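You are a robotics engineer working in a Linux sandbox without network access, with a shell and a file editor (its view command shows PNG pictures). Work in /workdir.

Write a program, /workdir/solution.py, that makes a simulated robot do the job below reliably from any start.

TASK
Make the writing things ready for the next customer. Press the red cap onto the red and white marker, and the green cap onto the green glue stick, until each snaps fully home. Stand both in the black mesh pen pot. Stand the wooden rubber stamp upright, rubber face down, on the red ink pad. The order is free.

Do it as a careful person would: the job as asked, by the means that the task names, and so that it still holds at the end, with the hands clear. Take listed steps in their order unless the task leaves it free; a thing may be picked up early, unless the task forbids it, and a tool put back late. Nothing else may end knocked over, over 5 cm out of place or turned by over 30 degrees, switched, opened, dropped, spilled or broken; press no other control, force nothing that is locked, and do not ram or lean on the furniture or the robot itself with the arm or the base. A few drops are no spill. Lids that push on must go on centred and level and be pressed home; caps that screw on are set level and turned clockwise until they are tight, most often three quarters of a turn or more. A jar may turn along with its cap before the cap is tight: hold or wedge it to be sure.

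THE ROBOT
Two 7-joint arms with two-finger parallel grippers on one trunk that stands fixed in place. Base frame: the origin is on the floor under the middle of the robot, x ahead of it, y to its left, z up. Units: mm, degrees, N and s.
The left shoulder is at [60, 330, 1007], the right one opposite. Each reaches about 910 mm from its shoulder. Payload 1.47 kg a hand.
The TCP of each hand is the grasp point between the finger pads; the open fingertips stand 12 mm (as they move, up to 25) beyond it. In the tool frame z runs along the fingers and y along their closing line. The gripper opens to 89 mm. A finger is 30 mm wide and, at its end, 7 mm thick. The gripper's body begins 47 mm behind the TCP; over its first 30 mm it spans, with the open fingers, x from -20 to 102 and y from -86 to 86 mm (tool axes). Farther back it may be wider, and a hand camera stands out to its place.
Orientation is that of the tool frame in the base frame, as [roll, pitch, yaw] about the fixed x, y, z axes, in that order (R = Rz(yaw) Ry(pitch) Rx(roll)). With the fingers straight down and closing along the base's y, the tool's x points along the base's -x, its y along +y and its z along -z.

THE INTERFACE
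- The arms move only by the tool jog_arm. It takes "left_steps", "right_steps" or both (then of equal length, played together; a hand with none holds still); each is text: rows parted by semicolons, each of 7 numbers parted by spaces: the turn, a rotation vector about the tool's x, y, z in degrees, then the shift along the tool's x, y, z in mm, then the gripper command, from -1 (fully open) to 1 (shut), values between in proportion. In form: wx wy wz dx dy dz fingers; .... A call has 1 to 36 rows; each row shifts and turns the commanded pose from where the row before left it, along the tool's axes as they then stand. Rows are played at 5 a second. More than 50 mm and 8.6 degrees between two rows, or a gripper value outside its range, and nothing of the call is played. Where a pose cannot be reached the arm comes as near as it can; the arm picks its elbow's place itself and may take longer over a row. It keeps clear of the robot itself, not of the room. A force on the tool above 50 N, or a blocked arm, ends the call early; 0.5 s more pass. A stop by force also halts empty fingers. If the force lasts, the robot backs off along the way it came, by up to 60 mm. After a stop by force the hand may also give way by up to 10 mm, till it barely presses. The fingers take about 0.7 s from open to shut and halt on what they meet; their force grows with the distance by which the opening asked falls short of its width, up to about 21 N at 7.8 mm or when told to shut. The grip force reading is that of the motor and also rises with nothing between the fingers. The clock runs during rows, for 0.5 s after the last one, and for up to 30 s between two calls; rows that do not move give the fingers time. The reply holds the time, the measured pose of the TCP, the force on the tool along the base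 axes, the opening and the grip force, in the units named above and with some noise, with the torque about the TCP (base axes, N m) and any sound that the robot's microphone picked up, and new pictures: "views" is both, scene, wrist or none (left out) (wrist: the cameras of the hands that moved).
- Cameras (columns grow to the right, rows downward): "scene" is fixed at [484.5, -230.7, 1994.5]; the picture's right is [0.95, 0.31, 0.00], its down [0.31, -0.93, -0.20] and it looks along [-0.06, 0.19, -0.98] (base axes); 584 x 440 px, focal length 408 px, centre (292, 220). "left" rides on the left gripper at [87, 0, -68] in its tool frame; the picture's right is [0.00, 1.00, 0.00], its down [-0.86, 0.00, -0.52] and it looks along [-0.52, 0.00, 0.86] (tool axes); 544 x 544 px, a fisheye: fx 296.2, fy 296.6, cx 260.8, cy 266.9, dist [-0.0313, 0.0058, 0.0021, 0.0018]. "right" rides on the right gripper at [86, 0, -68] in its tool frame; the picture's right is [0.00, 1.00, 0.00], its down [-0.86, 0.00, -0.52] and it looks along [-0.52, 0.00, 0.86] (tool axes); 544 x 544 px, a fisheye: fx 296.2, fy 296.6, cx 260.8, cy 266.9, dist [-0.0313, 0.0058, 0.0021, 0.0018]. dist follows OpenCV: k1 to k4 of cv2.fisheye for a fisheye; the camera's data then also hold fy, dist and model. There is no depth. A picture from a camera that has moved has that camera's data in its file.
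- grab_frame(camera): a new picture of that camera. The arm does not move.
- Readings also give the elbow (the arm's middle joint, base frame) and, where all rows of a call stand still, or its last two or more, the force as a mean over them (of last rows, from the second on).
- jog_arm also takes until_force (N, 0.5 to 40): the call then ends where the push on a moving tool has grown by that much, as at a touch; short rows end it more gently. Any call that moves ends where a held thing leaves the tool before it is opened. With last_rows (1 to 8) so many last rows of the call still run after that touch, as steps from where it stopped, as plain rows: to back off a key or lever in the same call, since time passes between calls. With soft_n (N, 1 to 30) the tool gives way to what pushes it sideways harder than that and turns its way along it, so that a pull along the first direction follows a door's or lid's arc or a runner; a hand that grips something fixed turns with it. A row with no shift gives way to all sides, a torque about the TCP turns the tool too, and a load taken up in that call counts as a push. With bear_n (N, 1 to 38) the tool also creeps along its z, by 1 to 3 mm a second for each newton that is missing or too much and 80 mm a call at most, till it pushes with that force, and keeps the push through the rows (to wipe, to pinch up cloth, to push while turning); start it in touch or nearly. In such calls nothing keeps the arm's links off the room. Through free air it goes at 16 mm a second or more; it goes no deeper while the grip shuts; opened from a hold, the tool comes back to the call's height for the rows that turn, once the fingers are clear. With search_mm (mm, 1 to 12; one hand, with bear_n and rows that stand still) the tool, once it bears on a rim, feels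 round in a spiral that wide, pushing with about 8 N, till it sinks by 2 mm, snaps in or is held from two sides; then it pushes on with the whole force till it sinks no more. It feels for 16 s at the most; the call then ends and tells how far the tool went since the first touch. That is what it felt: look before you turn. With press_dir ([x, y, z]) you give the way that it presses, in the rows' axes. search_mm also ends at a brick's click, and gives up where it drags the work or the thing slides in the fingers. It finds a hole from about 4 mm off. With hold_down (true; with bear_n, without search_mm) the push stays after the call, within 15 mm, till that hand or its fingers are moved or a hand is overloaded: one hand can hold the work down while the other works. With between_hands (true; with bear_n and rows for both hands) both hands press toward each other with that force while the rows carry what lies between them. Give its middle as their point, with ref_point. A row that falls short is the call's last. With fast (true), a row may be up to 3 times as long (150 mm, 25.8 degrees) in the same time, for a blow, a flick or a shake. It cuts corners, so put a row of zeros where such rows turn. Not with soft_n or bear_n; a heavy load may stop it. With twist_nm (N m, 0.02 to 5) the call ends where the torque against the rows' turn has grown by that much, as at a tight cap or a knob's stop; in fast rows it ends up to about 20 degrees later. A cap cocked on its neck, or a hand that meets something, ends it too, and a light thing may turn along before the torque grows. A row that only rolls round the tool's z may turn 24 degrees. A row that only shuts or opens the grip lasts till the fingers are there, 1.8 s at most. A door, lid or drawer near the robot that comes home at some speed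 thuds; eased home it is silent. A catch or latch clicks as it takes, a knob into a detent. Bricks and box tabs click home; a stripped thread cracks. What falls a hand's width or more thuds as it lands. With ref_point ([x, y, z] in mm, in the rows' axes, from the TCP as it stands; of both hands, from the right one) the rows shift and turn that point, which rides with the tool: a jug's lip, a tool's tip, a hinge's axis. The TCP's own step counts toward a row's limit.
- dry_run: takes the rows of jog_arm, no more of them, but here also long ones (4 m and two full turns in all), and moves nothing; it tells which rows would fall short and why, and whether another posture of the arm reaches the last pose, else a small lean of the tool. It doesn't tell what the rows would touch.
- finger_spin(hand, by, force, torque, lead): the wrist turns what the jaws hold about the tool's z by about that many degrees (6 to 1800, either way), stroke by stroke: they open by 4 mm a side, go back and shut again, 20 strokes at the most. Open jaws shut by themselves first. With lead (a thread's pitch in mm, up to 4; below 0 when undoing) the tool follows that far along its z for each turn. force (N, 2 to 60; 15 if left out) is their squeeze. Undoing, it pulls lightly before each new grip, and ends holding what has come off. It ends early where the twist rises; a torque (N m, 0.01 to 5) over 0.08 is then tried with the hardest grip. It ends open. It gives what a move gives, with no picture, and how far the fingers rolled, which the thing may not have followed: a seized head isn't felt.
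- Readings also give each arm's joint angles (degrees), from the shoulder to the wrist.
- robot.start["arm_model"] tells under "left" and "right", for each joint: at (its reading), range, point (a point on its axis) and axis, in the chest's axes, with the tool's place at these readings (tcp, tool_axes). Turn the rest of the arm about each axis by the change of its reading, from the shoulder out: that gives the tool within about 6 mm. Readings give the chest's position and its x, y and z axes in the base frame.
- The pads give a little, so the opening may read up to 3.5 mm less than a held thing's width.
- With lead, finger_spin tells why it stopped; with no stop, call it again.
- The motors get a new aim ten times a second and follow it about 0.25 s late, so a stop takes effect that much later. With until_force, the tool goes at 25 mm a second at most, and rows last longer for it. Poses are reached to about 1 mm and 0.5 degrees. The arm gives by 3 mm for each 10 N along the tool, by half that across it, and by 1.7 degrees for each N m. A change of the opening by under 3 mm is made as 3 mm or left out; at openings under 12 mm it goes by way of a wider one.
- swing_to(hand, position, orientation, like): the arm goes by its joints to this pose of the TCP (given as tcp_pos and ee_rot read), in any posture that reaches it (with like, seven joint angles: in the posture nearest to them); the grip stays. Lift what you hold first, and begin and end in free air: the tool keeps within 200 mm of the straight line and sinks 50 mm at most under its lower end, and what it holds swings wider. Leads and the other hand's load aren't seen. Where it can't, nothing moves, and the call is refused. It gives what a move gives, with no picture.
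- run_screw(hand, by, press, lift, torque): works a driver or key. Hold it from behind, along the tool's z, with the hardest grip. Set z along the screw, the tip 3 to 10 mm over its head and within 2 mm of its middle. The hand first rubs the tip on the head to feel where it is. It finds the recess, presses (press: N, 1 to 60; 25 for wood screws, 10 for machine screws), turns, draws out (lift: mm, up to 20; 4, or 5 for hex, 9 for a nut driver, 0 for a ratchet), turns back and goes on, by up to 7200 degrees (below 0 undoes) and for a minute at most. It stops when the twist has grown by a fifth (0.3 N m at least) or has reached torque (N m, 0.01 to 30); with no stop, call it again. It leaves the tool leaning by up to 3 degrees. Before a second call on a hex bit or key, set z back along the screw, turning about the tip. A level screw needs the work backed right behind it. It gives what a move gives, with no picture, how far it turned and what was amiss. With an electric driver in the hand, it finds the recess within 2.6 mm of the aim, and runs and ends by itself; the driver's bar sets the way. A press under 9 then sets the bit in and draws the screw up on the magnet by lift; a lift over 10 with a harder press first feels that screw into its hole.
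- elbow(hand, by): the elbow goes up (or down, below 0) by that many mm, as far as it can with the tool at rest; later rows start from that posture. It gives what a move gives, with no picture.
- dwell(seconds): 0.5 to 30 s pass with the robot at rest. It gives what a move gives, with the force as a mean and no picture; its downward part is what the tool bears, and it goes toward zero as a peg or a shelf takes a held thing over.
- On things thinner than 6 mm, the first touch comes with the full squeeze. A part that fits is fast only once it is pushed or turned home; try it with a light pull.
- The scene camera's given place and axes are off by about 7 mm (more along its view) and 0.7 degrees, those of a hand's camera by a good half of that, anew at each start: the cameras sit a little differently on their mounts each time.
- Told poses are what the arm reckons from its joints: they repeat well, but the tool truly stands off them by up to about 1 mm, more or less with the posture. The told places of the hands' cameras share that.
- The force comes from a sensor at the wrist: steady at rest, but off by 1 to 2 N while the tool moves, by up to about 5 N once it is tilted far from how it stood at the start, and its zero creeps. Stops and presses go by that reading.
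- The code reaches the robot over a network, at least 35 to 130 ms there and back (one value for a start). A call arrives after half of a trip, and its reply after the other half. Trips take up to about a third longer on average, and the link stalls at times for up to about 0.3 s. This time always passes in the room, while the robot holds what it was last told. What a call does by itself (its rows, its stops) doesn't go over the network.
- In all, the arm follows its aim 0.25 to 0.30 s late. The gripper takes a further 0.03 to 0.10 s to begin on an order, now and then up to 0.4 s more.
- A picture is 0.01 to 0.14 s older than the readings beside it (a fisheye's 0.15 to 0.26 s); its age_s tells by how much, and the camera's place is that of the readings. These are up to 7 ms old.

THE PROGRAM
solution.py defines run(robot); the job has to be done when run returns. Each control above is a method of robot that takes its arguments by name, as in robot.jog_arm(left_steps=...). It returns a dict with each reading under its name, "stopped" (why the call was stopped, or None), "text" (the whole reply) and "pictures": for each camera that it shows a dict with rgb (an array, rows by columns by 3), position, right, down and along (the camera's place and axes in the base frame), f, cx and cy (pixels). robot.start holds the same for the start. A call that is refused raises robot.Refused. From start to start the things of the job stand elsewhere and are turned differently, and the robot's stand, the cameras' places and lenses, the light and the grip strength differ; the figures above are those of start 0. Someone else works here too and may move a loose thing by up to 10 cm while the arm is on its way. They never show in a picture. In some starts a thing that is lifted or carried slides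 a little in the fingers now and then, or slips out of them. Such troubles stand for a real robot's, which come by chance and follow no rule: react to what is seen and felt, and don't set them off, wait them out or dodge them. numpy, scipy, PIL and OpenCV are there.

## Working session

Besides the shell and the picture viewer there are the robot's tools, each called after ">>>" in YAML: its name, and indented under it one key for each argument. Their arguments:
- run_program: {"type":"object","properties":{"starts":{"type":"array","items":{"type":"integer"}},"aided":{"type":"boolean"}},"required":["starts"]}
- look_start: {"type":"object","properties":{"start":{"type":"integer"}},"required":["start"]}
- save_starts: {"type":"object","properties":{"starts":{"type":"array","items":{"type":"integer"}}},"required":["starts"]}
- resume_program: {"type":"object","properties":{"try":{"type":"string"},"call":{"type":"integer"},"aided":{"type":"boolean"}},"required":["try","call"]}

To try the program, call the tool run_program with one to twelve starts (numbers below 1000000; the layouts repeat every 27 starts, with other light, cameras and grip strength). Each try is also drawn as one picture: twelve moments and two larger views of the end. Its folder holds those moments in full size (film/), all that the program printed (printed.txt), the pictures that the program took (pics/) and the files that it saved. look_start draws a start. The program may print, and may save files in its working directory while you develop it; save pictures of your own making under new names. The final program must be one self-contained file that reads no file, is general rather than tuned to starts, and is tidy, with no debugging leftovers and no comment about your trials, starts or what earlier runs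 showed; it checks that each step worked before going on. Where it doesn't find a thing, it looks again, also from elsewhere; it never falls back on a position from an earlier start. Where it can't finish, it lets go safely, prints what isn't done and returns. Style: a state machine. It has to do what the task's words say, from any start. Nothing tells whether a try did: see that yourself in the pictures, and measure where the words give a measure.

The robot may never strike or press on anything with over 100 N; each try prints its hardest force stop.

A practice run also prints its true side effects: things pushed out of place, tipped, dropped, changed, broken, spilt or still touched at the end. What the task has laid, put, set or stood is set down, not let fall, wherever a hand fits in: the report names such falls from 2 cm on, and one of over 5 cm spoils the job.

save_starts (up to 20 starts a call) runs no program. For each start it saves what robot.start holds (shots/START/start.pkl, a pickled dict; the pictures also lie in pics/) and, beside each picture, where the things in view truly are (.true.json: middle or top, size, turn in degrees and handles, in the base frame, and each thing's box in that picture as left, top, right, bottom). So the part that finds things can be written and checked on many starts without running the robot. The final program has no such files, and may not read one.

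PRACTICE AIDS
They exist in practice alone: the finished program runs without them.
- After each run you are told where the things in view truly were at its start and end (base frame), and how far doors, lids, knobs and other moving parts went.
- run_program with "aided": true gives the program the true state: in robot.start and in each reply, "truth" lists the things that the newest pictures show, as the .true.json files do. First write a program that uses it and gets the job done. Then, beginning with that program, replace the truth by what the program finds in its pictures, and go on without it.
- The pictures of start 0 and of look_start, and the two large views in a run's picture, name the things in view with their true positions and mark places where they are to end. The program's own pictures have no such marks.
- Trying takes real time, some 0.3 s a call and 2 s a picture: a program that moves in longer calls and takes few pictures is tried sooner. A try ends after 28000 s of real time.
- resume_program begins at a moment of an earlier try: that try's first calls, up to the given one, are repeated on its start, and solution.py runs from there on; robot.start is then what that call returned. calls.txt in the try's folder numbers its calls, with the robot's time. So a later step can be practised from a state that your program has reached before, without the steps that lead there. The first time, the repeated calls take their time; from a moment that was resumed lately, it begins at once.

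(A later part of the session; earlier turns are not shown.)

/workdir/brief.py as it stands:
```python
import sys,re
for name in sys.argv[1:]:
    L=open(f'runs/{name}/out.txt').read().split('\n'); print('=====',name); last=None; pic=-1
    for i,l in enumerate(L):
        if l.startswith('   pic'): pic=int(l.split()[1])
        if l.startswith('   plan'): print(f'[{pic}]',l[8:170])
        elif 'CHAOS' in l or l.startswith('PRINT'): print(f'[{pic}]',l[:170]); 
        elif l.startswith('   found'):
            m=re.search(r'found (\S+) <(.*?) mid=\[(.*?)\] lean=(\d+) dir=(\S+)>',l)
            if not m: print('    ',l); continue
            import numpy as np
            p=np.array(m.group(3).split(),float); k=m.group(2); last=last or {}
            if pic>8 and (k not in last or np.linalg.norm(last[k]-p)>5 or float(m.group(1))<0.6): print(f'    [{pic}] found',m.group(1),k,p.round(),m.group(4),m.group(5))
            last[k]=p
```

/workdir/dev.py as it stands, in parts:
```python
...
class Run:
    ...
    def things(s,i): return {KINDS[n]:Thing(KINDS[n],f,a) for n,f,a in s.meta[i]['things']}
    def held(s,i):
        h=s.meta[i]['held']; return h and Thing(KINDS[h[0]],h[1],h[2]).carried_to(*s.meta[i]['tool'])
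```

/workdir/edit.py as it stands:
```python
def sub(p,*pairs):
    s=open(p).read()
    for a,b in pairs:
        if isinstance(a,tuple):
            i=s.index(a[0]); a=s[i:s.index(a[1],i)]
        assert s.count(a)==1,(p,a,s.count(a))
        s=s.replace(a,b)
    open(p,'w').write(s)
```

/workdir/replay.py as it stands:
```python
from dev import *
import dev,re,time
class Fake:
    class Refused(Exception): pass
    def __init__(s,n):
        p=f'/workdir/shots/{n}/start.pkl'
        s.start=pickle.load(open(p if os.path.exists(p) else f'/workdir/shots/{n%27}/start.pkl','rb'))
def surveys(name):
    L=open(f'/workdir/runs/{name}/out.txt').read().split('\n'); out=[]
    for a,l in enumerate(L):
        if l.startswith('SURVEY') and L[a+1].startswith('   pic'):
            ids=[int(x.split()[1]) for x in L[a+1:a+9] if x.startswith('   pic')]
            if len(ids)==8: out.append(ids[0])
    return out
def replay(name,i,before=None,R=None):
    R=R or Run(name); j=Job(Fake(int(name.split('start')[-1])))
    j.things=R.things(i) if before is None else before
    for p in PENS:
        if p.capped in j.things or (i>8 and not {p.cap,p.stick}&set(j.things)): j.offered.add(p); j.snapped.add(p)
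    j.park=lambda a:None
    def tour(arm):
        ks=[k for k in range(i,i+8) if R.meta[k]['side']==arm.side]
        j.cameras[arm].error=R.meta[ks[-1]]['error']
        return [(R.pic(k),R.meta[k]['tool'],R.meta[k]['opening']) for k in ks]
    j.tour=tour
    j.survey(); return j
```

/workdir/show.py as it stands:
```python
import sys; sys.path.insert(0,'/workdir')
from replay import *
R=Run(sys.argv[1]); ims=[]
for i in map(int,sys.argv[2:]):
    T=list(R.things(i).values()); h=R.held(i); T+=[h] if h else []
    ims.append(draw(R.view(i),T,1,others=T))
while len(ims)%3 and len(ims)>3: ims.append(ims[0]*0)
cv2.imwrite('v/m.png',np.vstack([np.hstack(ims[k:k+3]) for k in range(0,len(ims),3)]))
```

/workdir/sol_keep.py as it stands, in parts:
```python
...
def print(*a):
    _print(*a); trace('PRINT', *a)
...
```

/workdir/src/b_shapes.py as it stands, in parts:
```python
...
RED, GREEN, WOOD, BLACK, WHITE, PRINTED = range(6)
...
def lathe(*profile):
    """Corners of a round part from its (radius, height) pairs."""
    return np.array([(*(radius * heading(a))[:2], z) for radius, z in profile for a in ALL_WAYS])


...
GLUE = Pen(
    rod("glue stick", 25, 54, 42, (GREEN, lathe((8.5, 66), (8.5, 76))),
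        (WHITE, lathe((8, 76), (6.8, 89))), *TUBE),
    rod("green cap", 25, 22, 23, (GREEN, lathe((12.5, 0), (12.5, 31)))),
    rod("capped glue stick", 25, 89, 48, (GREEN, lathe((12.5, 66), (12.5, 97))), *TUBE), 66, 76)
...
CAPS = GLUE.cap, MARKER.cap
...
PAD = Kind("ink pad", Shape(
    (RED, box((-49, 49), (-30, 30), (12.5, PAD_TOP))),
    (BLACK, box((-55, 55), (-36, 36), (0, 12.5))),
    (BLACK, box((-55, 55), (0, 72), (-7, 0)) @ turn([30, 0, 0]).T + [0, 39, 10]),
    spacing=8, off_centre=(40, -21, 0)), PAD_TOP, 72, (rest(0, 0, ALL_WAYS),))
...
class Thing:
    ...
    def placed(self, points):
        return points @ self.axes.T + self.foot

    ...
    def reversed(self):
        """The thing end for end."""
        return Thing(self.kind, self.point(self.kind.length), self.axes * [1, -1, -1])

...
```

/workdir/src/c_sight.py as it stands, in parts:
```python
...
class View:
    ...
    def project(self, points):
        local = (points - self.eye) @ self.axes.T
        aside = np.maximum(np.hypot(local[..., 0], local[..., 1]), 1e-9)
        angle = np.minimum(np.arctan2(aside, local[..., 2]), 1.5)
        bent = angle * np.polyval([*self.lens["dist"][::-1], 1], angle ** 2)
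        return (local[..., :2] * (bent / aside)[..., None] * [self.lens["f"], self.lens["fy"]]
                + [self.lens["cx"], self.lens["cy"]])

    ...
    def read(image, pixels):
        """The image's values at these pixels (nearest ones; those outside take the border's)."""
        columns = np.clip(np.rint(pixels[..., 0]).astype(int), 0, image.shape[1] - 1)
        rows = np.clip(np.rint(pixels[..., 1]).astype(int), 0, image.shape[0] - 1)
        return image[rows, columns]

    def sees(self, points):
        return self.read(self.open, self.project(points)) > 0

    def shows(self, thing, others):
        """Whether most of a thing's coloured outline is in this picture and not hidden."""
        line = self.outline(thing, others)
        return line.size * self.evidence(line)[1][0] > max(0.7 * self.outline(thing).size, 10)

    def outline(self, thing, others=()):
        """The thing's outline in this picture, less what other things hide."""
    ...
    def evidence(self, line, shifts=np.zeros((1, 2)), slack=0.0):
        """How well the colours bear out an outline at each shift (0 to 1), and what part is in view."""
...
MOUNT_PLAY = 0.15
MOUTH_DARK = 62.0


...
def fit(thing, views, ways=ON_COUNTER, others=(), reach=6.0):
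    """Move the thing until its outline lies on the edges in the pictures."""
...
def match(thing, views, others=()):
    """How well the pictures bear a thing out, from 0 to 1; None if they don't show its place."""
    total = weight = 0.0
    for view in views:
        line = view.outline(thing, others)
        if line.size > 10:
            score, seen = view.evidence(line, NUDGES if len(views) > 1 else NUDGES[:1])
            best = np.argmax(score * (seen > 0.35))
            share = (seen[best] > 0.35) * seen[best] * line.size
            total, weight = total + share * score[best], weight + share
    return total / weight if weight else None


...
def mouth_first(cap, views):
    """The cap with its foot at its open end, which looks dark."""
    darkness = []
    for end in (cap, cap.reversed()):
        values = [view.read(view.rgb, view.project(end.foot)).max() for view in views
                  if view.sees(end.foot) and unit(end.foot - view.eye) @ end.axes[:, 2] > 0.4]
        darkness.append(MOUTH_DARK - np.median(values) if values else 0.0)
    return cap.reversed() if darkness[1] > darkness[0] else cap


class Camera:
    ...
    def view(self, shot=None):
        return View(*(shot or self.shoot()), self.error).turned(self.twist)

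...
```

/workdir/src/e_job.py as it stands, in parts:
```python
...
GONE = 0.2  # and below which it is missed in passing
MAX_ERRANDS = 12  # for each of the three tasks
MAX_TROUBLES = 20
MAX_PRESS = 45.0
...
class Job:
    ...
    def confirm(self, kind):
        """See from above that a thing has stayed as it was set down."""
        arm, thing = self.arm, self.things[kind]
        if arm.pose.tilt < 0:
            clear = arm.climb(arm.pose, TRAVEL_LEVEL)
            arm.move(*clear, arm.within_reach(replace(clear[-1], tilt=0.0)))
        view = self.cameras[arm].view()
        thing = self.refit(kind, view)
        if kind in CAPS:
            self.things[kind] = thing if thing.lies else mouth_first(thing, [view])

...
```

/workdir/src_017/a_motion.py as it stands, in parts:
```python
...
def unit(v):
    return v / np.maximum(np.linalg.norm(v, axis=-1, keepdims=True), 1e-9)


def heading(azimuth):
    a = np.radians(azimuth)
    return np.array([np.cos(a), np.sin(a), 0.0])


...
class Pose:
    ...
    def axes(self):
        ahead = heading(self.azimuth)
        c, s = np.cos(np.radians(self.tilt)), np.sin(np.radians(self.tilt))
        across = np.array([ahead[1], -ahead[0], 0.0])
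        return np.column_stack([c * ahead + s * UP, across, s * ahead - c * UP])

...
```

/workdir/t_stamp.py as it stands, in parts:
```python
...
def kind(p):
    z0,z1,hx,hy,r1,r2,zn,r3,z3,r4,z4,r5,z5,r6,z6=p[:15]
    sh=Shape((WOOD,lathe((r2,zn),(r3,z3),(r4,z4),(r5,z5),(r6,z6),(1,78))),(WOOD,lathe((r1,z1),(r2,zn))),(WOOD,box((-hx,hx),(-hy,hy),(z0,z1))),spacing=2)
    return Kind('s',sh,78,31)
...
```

View /workdir/v/m.png

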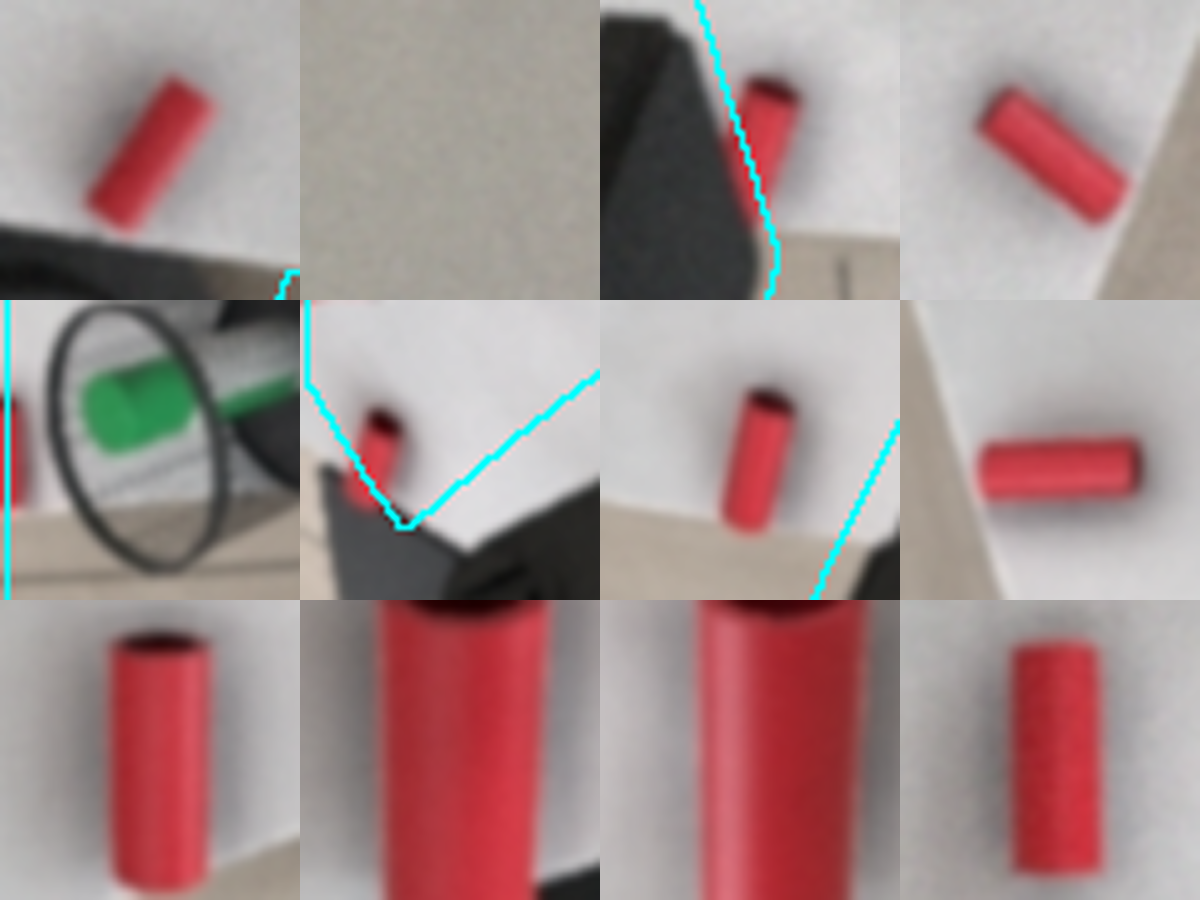

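```bash
cd /workdir && cat > /tmp/t6.py <<'EOF'
import sys; sys.path.insert(0,'/workdir')
from replay import *
def endval(v,end):
    pts=end.placed(np.array([(0,0,0)]+[(*(0.15*end.kind.width*heading(a))[:2],0) for a in range(0,360,60)]))
    return v.read(v.rgb,v.project(pts)).max(axis=1)
for name in sorted(os.path.basename(p) for p in glob.glob('/workdir/runs/0[12][0-9]_*') if os.path.exists(p+'/shots.pkl') and p.split('/')[-1][:3] in ('016','017','022')):
    R=Run(name)
    for s in surveys(name):
        if s+8>=len(R.meta): continue
        T=R.things(s+8)
        for k in CAPS:
            if k in T and (not T[k].stands or (s==0 and name[:3]=='022')):
                V=[R.view(i,last_error=True) for i in range(s,s+8)]
                c=fit(T[k],V); row=[]
                for end in (c,c.reversed()):
                    row.append([(round(float(unit(end.foot-v.eye)@end.axes[:,2]),2),int(endval(v,end)[0]),int(endval(v,end).min())) for v in V if v.sees(end.foot) and unit(end.foot-v.eye)@end.axes[:,2]>0.35])
                print(name,s,k,round(c.lean),'FOOT',row[0],'TOP',row[1],flush=True)
EOF
python3 /tmp/t6.py
```

```text
017_start41 16 green cap 180 FOOT [(0.6, 50, 36), (0.79, 35, 25), (0.83, 40, 31), (0.98, 19, 17), (0.82, 19, 17), (0.8, 23, 22)] TOP []
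017_start43 16 green cap 90 FOOT [(0.78, 37, 27), (0.53, 73, 35), (0.5, 76, 42), (0.51, 41, 36), (0.5, 38, 31), (0.63, 41, 36)] TOP []
017_start44 43 red cap 90 FOOT [(0.36, 62, 62)] TOP [(0.35, 128, 116)]
017_start46 59 red cap 90 FOOT [(0.56, 50, 49), (0.51, 77, 77), (0.78, 45, 44), (0.56, 65, 57), (0.38, 75, 72)] TOP []
017_start46 71 red cap 90 FOOT [(0.68, 59, 55), (0.53, 60, 57)] TOP []
022_start54 0 green cap 0 FOOT [] TOP [(0.74, 156, 151), (0.8, 147, 146), (0.97, 141, 140), (0.87, 149, 148), (0.84, 131, 129)]
022_start54 0 red cap 0 FOOT [] TOP [(0.93, 173, 171), (0.89, 180, 173), (0.88, 179, 177), (0.78, 186, 185), (0.84, 188, 187)]
022_start55 0 green cap 0 FOOT [] TOP [(0.55, 162, 142), (0.75, 146, 141), (0.78, 141, 139), (0.96, 132, 131), (0.82, 130, 128), (0.87, 143, 141)]
022_start55 0 red cap 0 FOOT [] TOP [(0.92, 171, 169), (0.8, 179, 177), (0.91, 178, 175), (0.86, 180, 179), (0.79, 180, 172), (0.84, 186, 184)]
022_start56 0 green cap 0 FOOT [] TOP [(0.72, 139, 136), (0.96, 121, 121), (0.99, 138, 136), (0.75, 159, 157), (0.98, 150, 149), (0.99, 140, 139)]
022_start56 0 red cap 0 FOOT [] TOP [(0.73, 199, 192), (0.96, 192, 186), (0.7, 191, 182), (0.59, 186, 179), (0.6, 185, 183)]
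022_start57 0 green cap 0 FOOT [] TOP [(0.58, 136, 135), (0.58, 170, 167), (0.79, 148, 146), (0.86, 142, 141), (0.94, 146, 145), (0.9, 128, 127), (0.88, 112, 112)]
022_start57 0 red cap 0 FOOT [] TOP [(0.97, 178, 175), (0.85, 198, 197), (0.83, 193, 189), (0.72, 183, 181), (0.79, 186, 184)]
022_start57 27 green cap 90 FOOT [(0.61, 44, 39)] TOP [(0.69, 102, 95)]
022_start58 0 green cap 0 FOOT [] TOP [(0.58, 128, 124), (0.58, 180, 179), (0.8, 148, 147), (0.86, 143, 142), (0.94, 144, 142), (0.91, 137, 135), (0.89, 128, 125)]
022_start58 0 red cap 0 FOOT [] TOP [(0.97, 173, 169), (0.85, 197, 195), (0.82, 184, 179), (0.73, 186, 179), (0.79, 173, 173)]
022_start58 53 red cap 90 FOOT [] TOP [(0.47, 125, 114), (0.44, 134, 120), (0.64, 123, 118), (0.49, 134, 124)]
022_start59 0 green cap 0 FOOT [] TOP [(0.61, 150, 140), (0.6, 180, 179), (0.84, 142, 136), (0.9, 141, 139), (0.89, 142, 140), (0.94, 143, 143), (0.93, 122, 121)]
022_start59 0 red cap 0 FOOT [] TOP [(0.99, 189, 184), (0.8, 184, 184), (0.77, 180, 173), (0.67, 183, 175), (0.74, 170, 160)]
022_start60 0 green cap 0 FOOT [] TOP [(0.61, 132, 132), (0.84, 136, 134), (0.9, 145, 144), (0.9, 147, 147), (0.94, 147, 145), (0.93, 129, 128)]
022_start60 0 red cap 0 FOOT [] TOP [(0.99, 184, 181), (0.81, 185, 180), (0.78, 157, 156), (0.69, 179, 170), (0.75, 166, 165)]
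022_start61 0 green cap 0 FOOT [] TOP [(0.72, 140, 137), (0.96, 127, 127), (0.98, 139, 137), (0.76, 173, 171), (0.97, 164, 163), (0.99, 143, 143)]
022_start61 0 red cap 0 FOOT [] TOP [(0.72, 184, 178), (0.96, 191, 190), (0.71, 186, 180), (0.59, 180, 176), (0.62, 198, 189)]
022_start61 41 green cap 90 FOOT [(0.66, 51, 45)] TOP [(0.49, 82, 77)]
022_start61 76 red cap 90 FOOT [] TOP [(0.37, 95, 95), (0.51, 115, 90), (0.74, 62, 59), (0.46, 68, 61), (0.37, 95, 78)]
022_start61 97 red cap 90 FOOT [(0.56, 22, 22), (0.59, 75, 52)] TOP [(0.74, 157, 145), (0.43, 155, 142)]
022_start61 108 red cap 90 FOOT [(0.48, 86, 41)] TOP [(0.63, 161, 153)]
022_start62 0 green cap 0 FOOT [] TOP [(0.61, 100, 93), (0.61, 153, 140), (0.84, 136, 135), (0.91, 140, 138), (0.9, 146, 143), (0.95, 145, 141), (0.94, 125, 122)]
022_start62 0 red cap 0 FOOT [] TOP [(0.99, 188, 185), (0.79, 198, 191), (0.76, 174, 168), (0.68, 184, 179), (0.74, 176, 171)]
022_start63 0 green cap 0 FOOT [] TOP [(0.66, 140, 140), (0.91, 139, 138), (0.95, 141, 140), (0.84, 153, 152), (0.98, 143, 142), (0.97, 139, 138)]
022_start63 0 red cap 0 FOOT [] TOP [(0.71, 192, 184), (0.99, 174, 170), (0.75, 196, 193), (0.63, 179, 176), (0.61, 186, 176), (0.67, 187, 183), (0.62, 187, 187)]
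022_start64 0 green cap 0 FOOT [] TOP [(0.58, 139, 120), (0.61, 170, 155), (0.81, 138, 138), (0.84, 147, 143), (0.93, 144, 144), (0.83, 154, 151), (0.93, 145, 145)]
022_start64 0 red cap 0 FOOT [] TOP [(0.96, 174, 171), (0.87, 175, 172), (0.74, 176, 168), (0.78, 177, 175)]
022_start65 0 green cap 0 FOOT [] TOP [(0.55, 192, 188), (0.74, 150, 147), (0.8, 145, 142), (0.97, 140, 138), (0.86, 147, 146), (0.83, 135, 134)]
022_start65 0 red cap 0 FOOT [] TOP [(0.93, 180, 173), (0.9, 184, 182), (0.88, 192, 188), (0.56, 195, 185), (0.78, 188, 182), (0.85, 174, 174)]
022_start65 46 red cap 90 FOOT [(0.6, 73, 65)] TOP [(0.74, 142, 132), (0.47, 147, 134)]
022_start65 67 red cap 90 FOOT [] TOP [(0.41, 86, 81), (0.73, 58, 58), (0.48, 63, 63)]
```

```bash
cd /workdir && cat > /tmp/e7.py <<'EOF'
import sys; sys.path.insert(0,'/workdir')
from edit import sub
sub('/workdir/src/c_sight.py',
 ('MOUTH_DARK = 62.0\n','MOUTH_DARK = {RED: 95, GREEN: 60}  # the brightness that parts a cap\'s open end from its closed one\n'),
 (('    darkness = []\n','    return cap.reversed() if darkness'),
'''    darkness = []
    for end in (cap, cap.reversed()):
        spots = end.placed(lathe((0.15 * cap.kind.width, 0)))
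        values = [view.read(view.rgb, view.project(spots)).max(axis=1).min() for view in views
                  if view.sees(end.foot) and unit(end.foot - view.eye) @ end.axes[:, 2] > 0.4]
        darkness.append(MOUTH_DARK[cap.kind.shape.colours[0]] - np.median(values) if values else 0.0)
'''))
sub('/workdir/src/e_job.py',
 ('self.things[kind] = thing if thing.lies else mouth_first(thing, [view])','self.things[kind] = mouth_first(thing, [view])'),
 ('MAX_ERRANDS = 12','MAX_ERRANDS = 25'),('MAX_TROUBLES = 20','MAX_TROUBLES = 25'))
EOF
python3 /tmp/e7.py; python3 brief.py 022_start55 022_start58 022_start61 | cut -c1-175
```

```text
===== 022_start55
[7] cost=25 right stamp->ink pad upend=False leeway=8 w=31 take=([ 886.  -262.8  979. ] az=5 tilt=48) put=([760.1 -88.  993. ] az=34 tilt=48) 1
[12] cost=5 right green cap->glue stick upend=False leeway=8 w=25 take=([ 480.1 -250.8  944. ] az=26 tilt=0) put=([ 571.8 -255.9 1021.5] az=-82 tilt=0) 1
[16] cost=19 right capped glue stick->pen pot upend=False leeway=8 w=25 take=([ 569.8 -256.4 1010.7] az=8 tilt=12) put=([ 599.8  -44.6 1014.7] az=28 tilt=12) 1
[21] cost=12 left marker->None upend=True leeway=8 w=18 take=([481.8  99.  939.4] az=-0 tilt=45) put=([505.6  98.3 978.6] az=31 tilt=-45) 1
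[25] PRINT Starting over from a fresh look: the marker has shifted in the fingers.
    [33] found 0.82 stamp [767. -84. 963.] 0 80
    [33] found 0.95 capped glue stick [604. -43. 962.] 0 -4
[33] cost=13 left marker->None upend=True leeway=8 w=18 take=([481.4  99.1 936.7] az=-1 tilt=60) put=([488.2  70.3 981.3] az=-89 tilt=-30) 1
[36]    CHAOS drop <marker mid=[482.6  93.3 993.6] lean=69 dir=159>
[36] PRINT Starting over from a fresh look: the held thing left the tool (practice).
    [44] found 0.87 marker [469.  95. 919.] 90 159
[44] cost=14 right marker->None upend=True leeway=8 w=18 take=([464.1  97.1 939.4] az=-21 tilt=45) put=([449.3 102.2 978.6] az=136 tilt=-45) 1
[49] cost=4 left red cap->marker upend=False leeway=8 w=18 take=([470.4 199.5 952. ] az=-18 tilt=0) put=([ 464.5   87.2 1053.5] az=-31 tilt=0) 1
[53] cost=10 right capped marker->pen pot upend=False leeway=8 w=18 take=([ 461.1   86.2 1038.7] az=46 tilt=12) put=([ 574.6  -59.2 1042.7] az=28 tilt=12) 1
[56]    CHAOS drop <capped marker mid=[ 551.   -24.1 1096.8] lean=0 dir=-48>
[56] PRINT Starting over from a fresh look: the held thing left the tool (practice).
    [64] found 0.91 capped marker [480.  18. 919.] 90 149
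[64] cost=12 left capped marker->None upend=True leeway=8 w=18 take=([474.1  22.1 939.4] az=-31 tilt=45) put=([451.5  -0.1 984.6] az=-128 tilt=-45) 1
[69] cost=18 right capped marker->pen pot upend=False leeway=8 w=18 take=([ 460.9   11.1 1038. ] az=40 tilt=24) put=([ 572.3  -60.  1042. ] az=28 tilt=24) 1
    [82] found 0.96 capped marker [578. -56. 982.] 0 -5
[82] PRINT The writing things are ready.
===== 022_start58
[7] cost=33 right stamp->ink pad upend=False leeway=8 w=31 take=([ 908.3 -191.8  977.4] az=9 tilt=58) put=([566.9 -28.7 991.4] az=61 tilt=58) 1
[10]    CHAOS drop <stamp mid=[ 890.7 -176.4 1017.3] lean=0 dir=-139>
[10] PRINT Starting over from a fresh look: the held thing left the tool (practice).
    [18] found 0.80 stamp [ 904. -152.  949.] 0 -143
[18] cost=41 right stamp->ink pad upend=False leeway=8 w=31 take=([ 893.9 -156.8  975.9] az=27 tilt=66) put=([568.8 -30.4 989.9] az=76 tilt=66) 1
[22] PRINT Starting over from a fresh look: the ink pad is not where it was.
[30] cost=43 right stamp->ink pad upend=False leeway=8 w=31 take=([ 895.  -152.6  979. ] az=12 tilt=48) put=([567.3 -27.7 993. ] az=61 tilt=48) 1
[35] cost=5 right green cap->glue stick upend=False leeway=8 w=25 take=([ 430.5 -199.9  944. ] az=34 tilt=0) put=([ 427.2 -281.2 1021.5] az=-82 tilt=0) 1
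[39] cost=15 right capped glue stick->pen pot upend=False leeway=8 w=25 take=([ 426.7 -280.7 1011. ] az=8 tilt=0) put=([ 395.8   21.1 1015. ] az=31 tilt=0) 1
[44] cost=15 left marker->None upend=True leeway=8 w=18 take=([431.8 150.  939.4] az=-0 tilt=45) put=([480.8 147.5 978.6] az=34 tilt=-45) 1
[49] cost=4 left red cap->marker upend=False leeway=8 w=18 take=([420.5 249.9 952. ] az=-13 tilt=0) put=([ 463.6  135.2 1053.5] az=-116 tilt=0) 1
[52]    CHAOS drop <red cap mid=[ 454.3  159.7 1081. ] lean=0 dir=-77>
[52] PRINT Starting over from a fresh look: the held thing left the tool (practice).
    [60] found 0.81 stamp [574. -20. 963.] 0 -93
    [60] found 0.97 red cap [409. 259. 919.] 90 115
    [60] found 0.98 marker [465. 136. 974.] 0 1
    [60] found 0.93 capped glue stick [399.  22. 962.] 0 -5
[60] cost=16 right red cap->None upend=False leeway=8 w=18 take=([412.4 251.3 939.5] az=115 tilt=20) put=([411.6 248.7 939.5] az=59 tilt=20) 1
[65] cost=9 left red cap->None upend=True leeway=8 w=18 take=([408.9 245.8 939.4] az=59 tilt=45) put=([436.  251.8 944.6] az=-12 tilt=-45) 1
[70] cost=10 left red cap->marker upend=False leeway=8 w=18 take=([413.8 256.5 951.7] az=-12 tilt=12) put=([ 462.6  136.6 1053.2] az=-26 tilt=12) 1
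[74] cost=1 left capped marker->pen pot upend=False leeway=8 w=18 take=([ 464.2  136.  1039. ] az=-26 tilt=0) put=([ 371.5    6.2 1043. ] az=29 tilt=0) 1
    [87] found 0.99 capped marker [370.   6. 982.] 0 11
[87] PRINT The writing things are ready.
===== 022_start61
[7] cost=7 right stamp->ink pad upend=False leeway=8 w=31 take=([ 721.4 -262.7  982.7] az=6 tilt=12) put=([642.9 -27.5 996.7] az=12 tilt=12) 1
[12] cost=29 left glue stick->None upend=False leeway=8 w=25 take=([697.9  49.2 975. ] az=-39 tilt=24) put=([555.5 114.  975. ] az=-24 tilt=24) 1
[13] PRINT Starting over from a fresh look: the glue stick seems to have been moved.
    [21] found 0.81 stamp [646. -28. 963.] 0 -85
[21] cost=33 left glue stick->None upend=False leeway=8 w=25 take=([699.4  46.9 975.7] az=-24 tilt=12) put=([557.7 113.  975.7] az=-24 tilt=12) 1
[26] cost=7 left green cap->glue stick upend=False leeway=8 w=25 take=([445.8 -21.4 944. ] az=-87 tilt=0) put=([ 559.6  112.2 1021.5] az=-114 tilt=0) 1
[29]    CHAOS drop <green cap mid=[ 445.9  -21.1 1016.1] lean=0 dir=-2>
[29] PRINT Starting over from a fresh look: the held thing left the tool (practice).
    [37] found 0.95 glue stick [559. 111. 954.] 0 -0
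[37] cost=13 left green cap->glue stick upend=False leeway=8 w=25 take=([446.  -18.5 943.7] az=-87 tilt=12) put=([ 556.7  112.2 1021.2] az=-24 tilt=12) 1
[40] PRINT Starting over from a fresh look: the left arm stopped: stopped in row 7 (left hand): the held thing left the tool; the commanded pose is now the measured one.
    [48] found 0.88 green cap [460. -50. 922.] 90 -68
[48] cost=43 left green cap->None upend=False leeway=8 w=25 take=([456.1 -38.7 939.5] az=-68 tilt=20) put=([395.9 -45.  939.5] az=-109 tilt=20) 1
[53] cost=9 right green cap->None upend=True leeway=8 w=25 take=([387.1 -69.5 939.3] az=70 tilt=45) put=([397.9 -40.2 939.5] az=70 tilt=-45) 1
[58] cost=16 left green cap->glue stick upend=False leeway=8 w=25 take=([389.8 -53.3 943. ] az=-49 tilt=24) put=([ 554.9  113.2 1020.5] az=-24 tilt=24) 1
[62] cost=20 right capped glue stick->pen pot upend=False leeway=8 w=25 take=([ 558.1  110.2 1010.7] az=41 tilt=12) put=([ 529.4  -90.7 1014.7] az=27 tilt=12) 1
[67] cost=62 left marker->None upend=True leeway=8 w=18 take=([693.7 225.1 939.4] az=-46 tilt=45) put=([545.2 106.2 978.6] az=63 tilt=-45) 1
[72] cost=10 left red cap->marker upend=False leeway=8 w=18 take=([754.3 304.2 951.7] az=-2 tilt=12) put=([ 532.    86.2 1053.2] az=-27 tilt=12) 1
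[75]    CHAOS drop <red cap mid=[ 616.2  172.4 1081.4] lean=0 dir=-11>
[75] PRINT Starting over from a fresh look: the held thing left the tool (practice).
    [83] found 0.94 red cap [612. 168. 919.] 90 -109
    [83] found 0.90 marker [535.  85. 974.] 0 -0
    [83] found 0.92 capped glue stick [534. -88. 962.] 0 -2
[83] cost=30 left red cap->None upend=False leeway=8 w=18 take=([610.3 162.5 935.9] az=71 tilt=0) put=([602.7 185.4 935.9] az=-15 tilt=0) 1
[88] cost=32 left red cap->None upend=True leeway=8 w=18 take=([596.4 184.1 939.4] az=-14 tilt=45) put=([590.3 179.4 944.6] az=72 tilt=-45) 1
[93] cost=37 left red cap->None upend=True leeway=8 w=18 take=([596.6 170.8 947.3] az=42 tilt=-30) put=([396.9 -42.1 936.7] az=-109 tilt=60) 1
[96] PRINT Starting over from a fresh look: the left arm stopped: stopped in row 26 (left hand): the held thing left the tool; the commanded pose is now the measured one.
    [104] found 0.87 red cap [507. -34. 919.] 90 -71
[104] cost=53 left red cap->None upend=True leeway=8 w=18 take=([502.8 -22.5 939.4] az=-71 tilt=45) put=([385.3 -75.2 944.6] az=-109 tilt=-45) 1
[107] PRINT Starting over from a fresh look: the left arm stopped: stopped in row 8 (left hand): the held thing left the tool; the commanded pose is now the measured one.
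    [115] found 0.94 red cap [498.  -7. 919.] 90 115
[115] cost=30 left red cap->None upend=False leeway=8 w=18 take=([494.9   0.9 939.5] az=-65 tilt=20) put=([457.3  21.2 939.5] az=-38 tilt=20) 1
[120] cost=20 left red cap->None upend=True leeway=8 w=18 take=([444.3  14.7 936.7] az=-38 tilt=60) put=([386.1 -72.7 947.3] az=-109 tilt=-30) 1
[125] cost=4 left red cap->marker upend=False leeway=8 w=18 take=([391.6 -56.3 952. ] az=-49 tilt=0) put=([ 534.5   84.8 1053.5] az=-117 tilt=0) 1
[129] cost=9 right capped marker->pen pot upend=False leeway=8 w=18 take=([ 532.7   83.6 1038.7] az=41 tilt=12) put=([ 504.3 -105.  1042.7] az=27 tilt=12) 1
    [142] found 0.95 capped marker [ 510. -102.  982.] 0 -4
[142] PRINT The writing things are ready.
```

```bash
cd /workdir && python3 show.py 022_start58 22 && cp v/m.png v/a.png && python3 show.py 022_start61 13 && python3 -c "
import cv2,numpy as np
cv2.imwrite('v/m.png',cv2.resize(np.hstack([cv2.imread('v/a.png'),cv2.imread('v/m.png')]),None,fx=1.5,fy=1.5))"; grep -A5 "pic 22 " runs/022_start58/out.txt; grep -B3 -A3 "pic 13 " runs/022_start61/out.txt
```

```text
   pic 22 right
   change stamp 0.00 31.30
   refit ink pad 0.32 [8.5 0.3 0. ]
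PRINT Starting over from a fresh look: the ink pad is not where it was.
RECOVER t=209 right ([ 568.8  -30.3 1044.4] az=76 tilt=66)
SURVEY t=225 right ([ 893.2 -156.7 1100. ] az=27 tilt=66)
CHOOSE t=125 right ([ 642.9  -27.9 1047. ] az=12 tilt=12)
   plan cost=29 left glue stick->None upend=False leeway=8 w=25 take=([697.9  49.2 975. ] az=-39 tilt=24) put=([555.5 114.  975. ] az=-24 tilt=24) 1
TAKE t=136 left ([ 400.  430. 1250.] az=15 tilt=31)
   pic 13 left
PRINT Starting over from a fresh look: the glue stick seems to have been moved.
RECOVER t=142 left ([ 697.9   49.2 1100. ] az=-39 tilt=24)
SURVEY t=144 left ([ 697.9   49.2 1100. ] az=-39 tilt=24)
```

View /workdir/v/m.png

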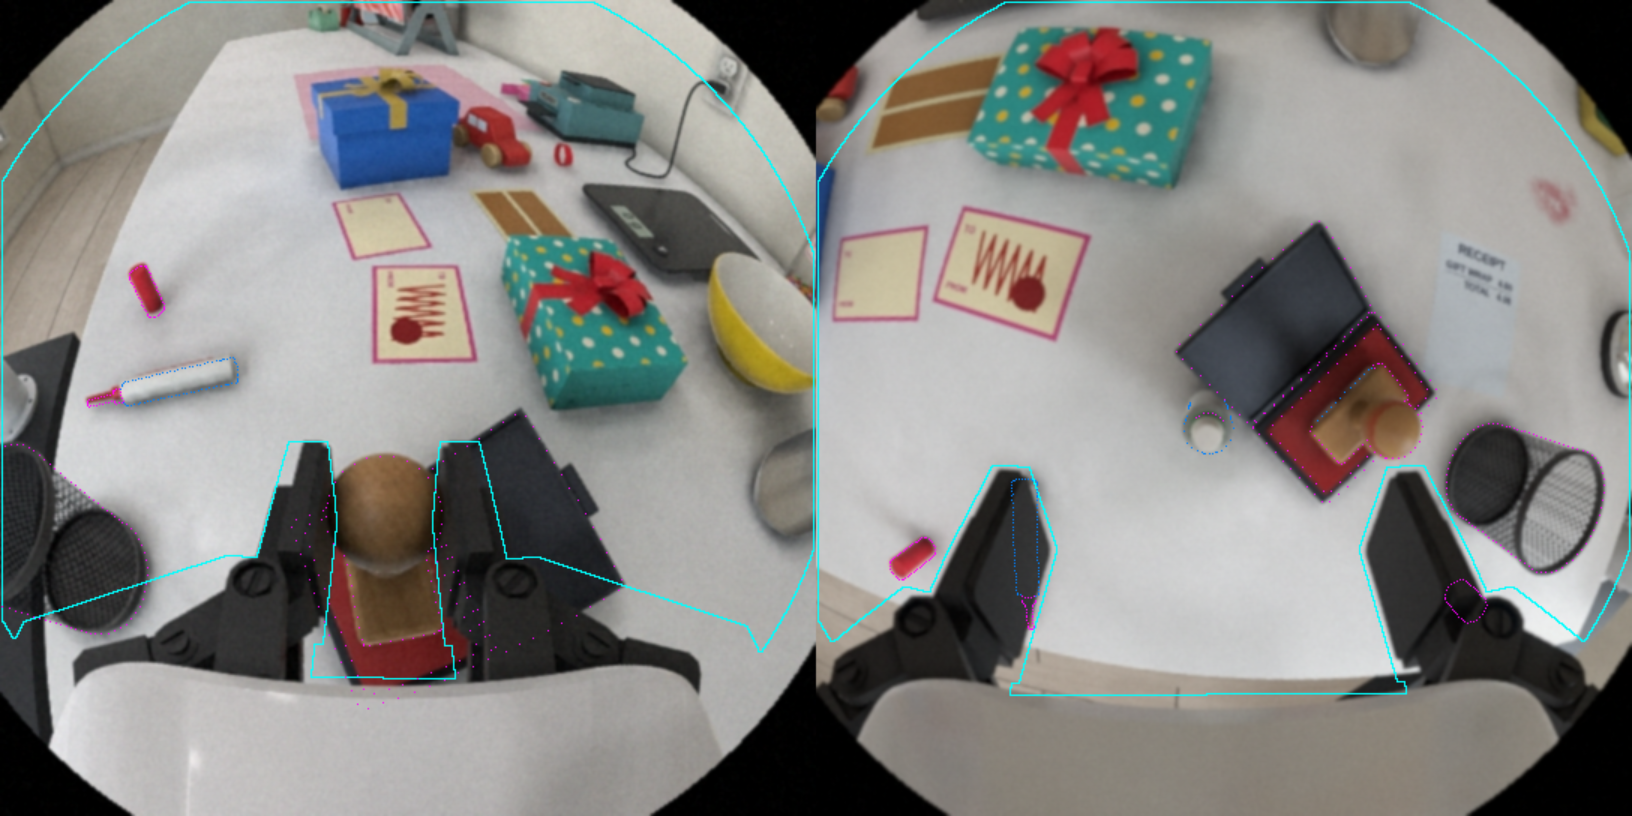

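```bash
cd /workdir && cat > /tmp/t7.py <<'EOF'
import sys; sys.path.insert(0,'/workdir')
from replay import *
def info(name,i,k):
    R=Run(name); T=R.things(i); v=R.view(i); h=R.held(i); t=T[k]
    o=[x for x in T.values() if x is not t]+([h] if h else [])
    line=v.outline(t,o); f=fit(t,[v],others=o,reach=10); l2=v.outline(f,o)
    print(name,i,k,'size',round(line.size),v.evidence(line),'fit',f.middle-t.middle,v.evidence(l2),'angle',np.degrees(np.arccos(unit(v.eye-t.anchor)@t.axes[:,2])).round())
info('022_start58',22,PAD); info('022_start58',34,PAD); info('022_start61',13,GLUE.stick)
for i in (22,23,25,26,62): 
    try: info('022_start61',i,GLUE.stick)
    except KeyError: pass
EOF
python3 /tmp/t7.py; grep -h "refit" runs/0{16,17,22}*/out.txt | sed 's/ *refit //' | awk '{k=$1" "$2; for(i=1;i<=NF;i++) if($i ~ /^[01]\.[0-9][0-9]$/){s=$i;break}; if(s<0.7) print}'
```

```text
022_start58 22 ink pad size 1065 (array([0.82]), array([0.32])) fit [-0.09  0.65  0.  ] (array([0.83]), array([0.33])) angle 2.0
022_start58 34 ink pad size 1276 (array([0.68]), array([0.61])) fit [-0.01  1.54  0.  ] (array([0.72]), array([0.62])) angle 10.0
022_start61 13 glue stick size 24 (array([0.]), array([1.])) fit [0. 0. 0.] (array([0.]), array([1.])) angle 11.0
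022_start61 22 glue stick size 22 (array([0.]), array([1.])) fit [1.24 0.77 0.  ] (array([0.21]), array([1.])) angle 11.0
022_start61 23 glue stick size 82 (array([0.72]), array([1.])) fit [0.58 0.73 0.  ] (array([0.85]), array([1.])) angle 23.0
022_start61 26 glue stick size 86 (array([0.89]), array([1.])) fit [-0.29  0.24  0.  ] (array([0.81]), array([1.])) angle 24.0
022_start61 62 glue stick size 46 (array([0.53]), array([1.])) fit [0.84 0.58 0.  ] (array([0.78]), array([1.])) angle 15.0
ink pad 0.68 [-0.4 -1.   0. ]
stamp 0.63 [-0.5 -2.1  0. ]
stamp 0.54 [-0.1 -0.7  0. ]
stamp 0.66 [-0.5 -2.   0. ]
stamp 0.55 [-0.3 -1.1  0. ]
stamp 0.59 [0.7 0.9 0. ]
stamp 0.54 [-0.7 -1.8  0. ]
stamp 0.62 [ 0.2 -1.1  0. ]
ink pad 0.57 [ 0.6 -0.   0. ]
ink pad 0.68 [-0.6  0.4  0. ]
ink pad 0.65 [ 0.5 -0.2  0. ]
glue stick 0.65 [ 2.  -0.8  0. ]
green cap 0.46 [-0.3 -0.6  0. ]
glue stick 0.67 [0.4 0.1 0. ]
ink pad 0.63 [0.5 0.2 0. ]
ink pad 0.65 [0.  0.1 0. ]
ink pad 0.65 [0.4 0.3 0. ]
glue stick 0.67 [-0.1 -0.1  0. ]
ink pad 0.65 [-0.2  0.1  0. ]
ink pad 0.51 [0.1 1.1 0. ]
ink pad 0.54 [-1.2 -0.6  0. ]
ink pad 0.66 [-1.  -0.5  0. ]
ink pad 0.62 [-0.4 -1.6  0. ]
ink pad 0.53 [-0.2 -0.6  0. ]
ink pad 0.32 [8.5 0.3 0. ]
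ink pad 0.61 [-0.9 -0.6  0. ]
glue stick 0.59 [ 0.9 -0.3  0. ]
red cap 0.61 [ 0.3 -0.1  0. ]
ink pad 0.68 [ 0.4 -0.2  0. ]
ink pad 0.65 [ 0.6 -0.   0. ]
```

```bash
cd /workdir && cat > /tmp/e8.py <<'EOF'
import sys; sys.path.insert(0,'/workdir')
from edit import sub
sub('/workdir/src/c_sight.py',
 ('''            best = np.argmax(score * (seen > 0.35))
            share = (seen[best] > 0.35) * seen[best] * line.size
''','''            enough = (seen > 0.35) | (seen * line.size > 200)
            best = np.argmax(score * enough)
            share = enough[best] * seen[best] * line.size
'''),
 ('max(0.7 * self.outline(thing).size, 10)','max(0.7 * self.outline(thing).size, 35)'))
EOF
python3 /tmp/e8.py; python3 brief.py 022_start5{4,6,7,9} 022_start6{0,2,3,4} | grep -A3 -E "CHAOS|=====|left the tool;" | grep -v -E "^--|PRINT.*practice" | cut -c1-150
```

```text
===== 022_start54
[7] cost=13 right stamp->ink pad upend=False leeway=8 w=31 take=([ 773.8 -327.4  982. ] az=0 tilt=24) put=([ 567.1 -280.6  996. ] az=-10 tilt=24) 1
[12] cost=4 right green cap->glue stick upend=False leeway=8 w=25 take=([ 429.8 -249.1  944. ] az=12 tilt=0) put=([ 392.1  -67.1 1021.5] az=-52 tilt=0
[15]    CHAOS drop <green cap mid=[ 427.4 -235.2 1036.7] lean=0 dir=-16>
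    [23] found 0.82 stamp [ 574. -281.  963.] 0 -14
    [23] found 0.88 green cap [ 427. -238.  926.] 0 3
===== 022_start56
[7] cost=12 right stamp->ink pad upend=False leeway=8 w=31 take=([ 787.4 -409.1  982. ] az=-6 tilt=24) put=([705.7 -64.6 996. ] az=22 tilt=24) 1
[10] PRINT Starting over from a fresh look: the right arm stopped: stopped in row 7 (right hand): the held thing left the tool; the commanded pose is 
    [18] found 0.79 stamp [ 796. -401.  949.] 0 -15
[18] cost=19 right stamp->ink pad upend=False leeway=8 w=31 take=([ 789.2 -400.2  980.7] az=-6 tilt=36) put=([703.1 -63.5 994.7] az=7 tilt=36) 1
[21]    CHAOS drop <stamp mid=[ 774.4 -316.8 1016.2] lean=0 dir=-13>
    [29] found 0.78 stamp [ 771. -309.  949.] 0 -19
[29] cost=25 right stamp->ink pad upend=False leeway=8 w=31 take=([ 761.9 -309.6  979. ] az=2 tilt=48) put=([701.  -63.8 993. ] az=7 tilt=48) 1
[41]    CHAOS drop <capped glue stick mid=[ 530.3  -21.4 1077.1] lean=1 dir=2>
    [49] found 0.79 stamp [710. -62. 963.] 0 -14
    [49] found 0.89 capped glue stick [531. -64. 922.] 90 -125
===== 022_start57
[7] cost=2 left stamp->ink pad upend=False leeway=8 w=31 take=([551.  -48.2 983. ] az=-68 tilt=0) put=([578.8  41.7 997. ] az=-44 tilt=0) 1
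[10]    CHAOS drop <stamp mid=[ 549.6  -47.  1016.5] lean=0 dir=-30>
[18] cost=7 right stamp->ink pad upend=False leeway=8 w=31 take=([553.1 -50.4 982.7] az=30 tilt=12) put=([577.4  39.3 996.7] az=51 tilt=12) 1
[23] cost=11 right green cap->glue stick upend=False leeway=8 w=25 take=([ 428.7 -200.7  943.7] az=34 tilt=12) put=([ 530.3 -113.4 1021.2] az=25 tilt=
[26]    CHAOS drop <green cap mid=[ 492.2 -147.7 1036.4] lean=0 dir=13>
    [34] found 0.78 stamp [580.  42. 963.] 0 -13
    [34] found 0.89 green cap [437. -13. 922.] 90 112
===== 022_start59
[7] cost=29 right stamp->ink pad upend=False leeway=8 w=31 take=([ 860.  -195.2  979. ] az=10 tilt=48) put=([ 555.7 -189.3  993. ] az=1 tilt=48) 1
[12] cost=6 right green cap->glue stick upend=False leeway=8 w=25 take=([ 429.4 -150.6  944. ] az=-4 tilt=0) put=([ 476.5 -224.3 1021.5] az=-76 tilt=0
[16] cost=23 right capped glue stick->pen pot upend=False leeway=8 w=25 take=([ 475.  -225.2 1010.7] az=14 tilt=12) put=([ 537.1   75.8 1014.7] az=25 
[19]    CHAOS drop <capped glue stick mid=[ 482.9 -195.4 1078.6] lean=0 dir=-3>
    [27] found 0.75 stamp [ 564. -188.  963.] 0 16
    [27] found 0.87 capped glue stick [ 419. -152.  922.] 90 145
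[50]    CHAOS drop <capped marker mid=[ 449.2  175.1 1098.7] lean=0 dir=8>
    [58] found 0.95 capped marker [452. 173. 978.] 0 19
    [58] found 0.96 capped glue stick [551.  76. 962.] 0 -2
===== 022_start60
[7] cost=14 right stamp->ink pad upend=False leeway=8 w=31 take=([567.3 -81.1 982. ] az=56 tilt=24) put=([675.2  -9.9 996. ] az=27 tilt=24) 1
[12] cost=4 right green cap->glue stick upend=False leeway=8 w=25 take=([ 429.5 -150.3  944. ] az=26 tilt=0) put=([ 549.2 -238.4 1021.5] az=-79 tilt=0
[16] cost=16 right capped glue stick->pen pot upend=False leeway=8 w=25 take=([ 548.5 -237.7 1011. ] az=11 tilt=0) put=([ 393.3   52.1 1015. ] az=34 t
[33]    CHAOS drop <capped marker mid=[ 439.   183.9 1088.4] lean=0 dir=-13>
    [41] found 0.76 stamp [680.  -7. 963.] 0 -103
    [41] found 0.97 capped marker [374. 203. 919.] 90 161
===== 022_start62
[7] cost=21 left stamp->ink pad upend=False leeway=8 w=31 take=([769.2  36.2 980.7] az=-23 tilt=36) put=([669.5 -12.7 994.7] az=-90 tilt=36) 1
[12] cost=19 right green cap->glue stick upend=False leeway=8 w=25 take=([ 427.9 -154.6  943. ] az=71 tilt=24) put=([ 548.4  -34.5 1020.5] az=31 tilt=
[16] cost=16 right capped glue stick->pen pot upend=False leeway=8 w=25 take=([ 553.5  -32.3 1011. ] az=31 tilt=0) put=([ 406.8  -60.8 1015. ] az=38 t
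[24]    CHAOS drop <marker mid=[432.5 186.8 998.8] lean=24 dir=131>
    [32] found 0.84 stamp [670. -20. 963.] 0 -4
    [32] found 0.80 marker [416. 245. 919.] 90 109
[45]    CHAOS drop <red cap mid=[ 452.   215.9 1082.2] lean=0 dir=-79>
    [53] found 0.83 red cap [452. 216. 932.] 0 -3
    [53] found 0.93 marker [463. 184. 974.] 0 -0
===== 022_start63
[7] cost=14 right stamp->ink pad upend=False leeway=8 w=31 take=([ 789.4 -390.   982. ] az=-5 tilt=24) put=([724.7 -70.2 996. ] az=-9 tilt=24) 1
[12] cost=4 right green cap->glue stick upend=False leeway=8 w=25 take=([444.9 -91.6 944. ] az=32 tilt=0) put=([ 534.5 -189.5 1021.5] az=-74 tilt=0) 1
[16] cost=24 left capped glue stick->pen pot upend=False leeway=8 w=25 take=([ 531.2 -187.2 1010. ] az=-48 tilt=24) put=([ 584.4   60.4 1014. ] az=-27
[19]    CHAOS drop <capped glue stick mid=[ 537.7 -175.3 1077.8] lean=0 dir=-3>
    [27] found 0.83 stamp [730. -70. 963.] 0 23
    [27] found 0.92 capped glue stick [ 537. -175.  958.] 0 -2
[35]    CHAOS drop <marker mid=[ 462.4  -32.1 1054.5] lean=1 dir=48>
    [43] found 0.79 marker [540. -38. 919.] 90 -4
    [43] found 0.91 capped glue stick [591.  68. 962.] 0 2
===== 022_start64
[7] cost=19 right stamp->ink pad upend=False leeway=8 w=31 take=([773.7  -2.5 980.7] az=25 tilt=36) put=([660.1  46.2 994.7] az=17 tilt=36) 1
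[12] cost=4 right green cap->glue stick upend=False leeway=8 w=25 take=([ 479.6 -199.9  944. ] az=17 tilt=0) put=([ 428.4   69.3 1021.5] az=-43 tilt=0
[15]    CHAOS drop <green cap mid=[ 468.9 -142.3 1036.9] lean=0 dir=-16>
    [23] found 0.82 stamp [669.  48. 963.] 0 93
    [23] found 0.85 green cap [ 468. -142.  926.] 0 1
[30]    CHAOS drop <capped glue stick mid=[ 429.2   69.6 1077.6] lean=0 dir=19>
    [38] found 0.91 capped glue stick [430.  68. 958.] 0 0
[38] cost=19 right capped glue stick->pen pot upend=False leeway=8 w=25 take=([ 428.    66.3 1010.7] az=47 tilt=12) put=([ 536.2  -33.9 1014.7] az=32 
```

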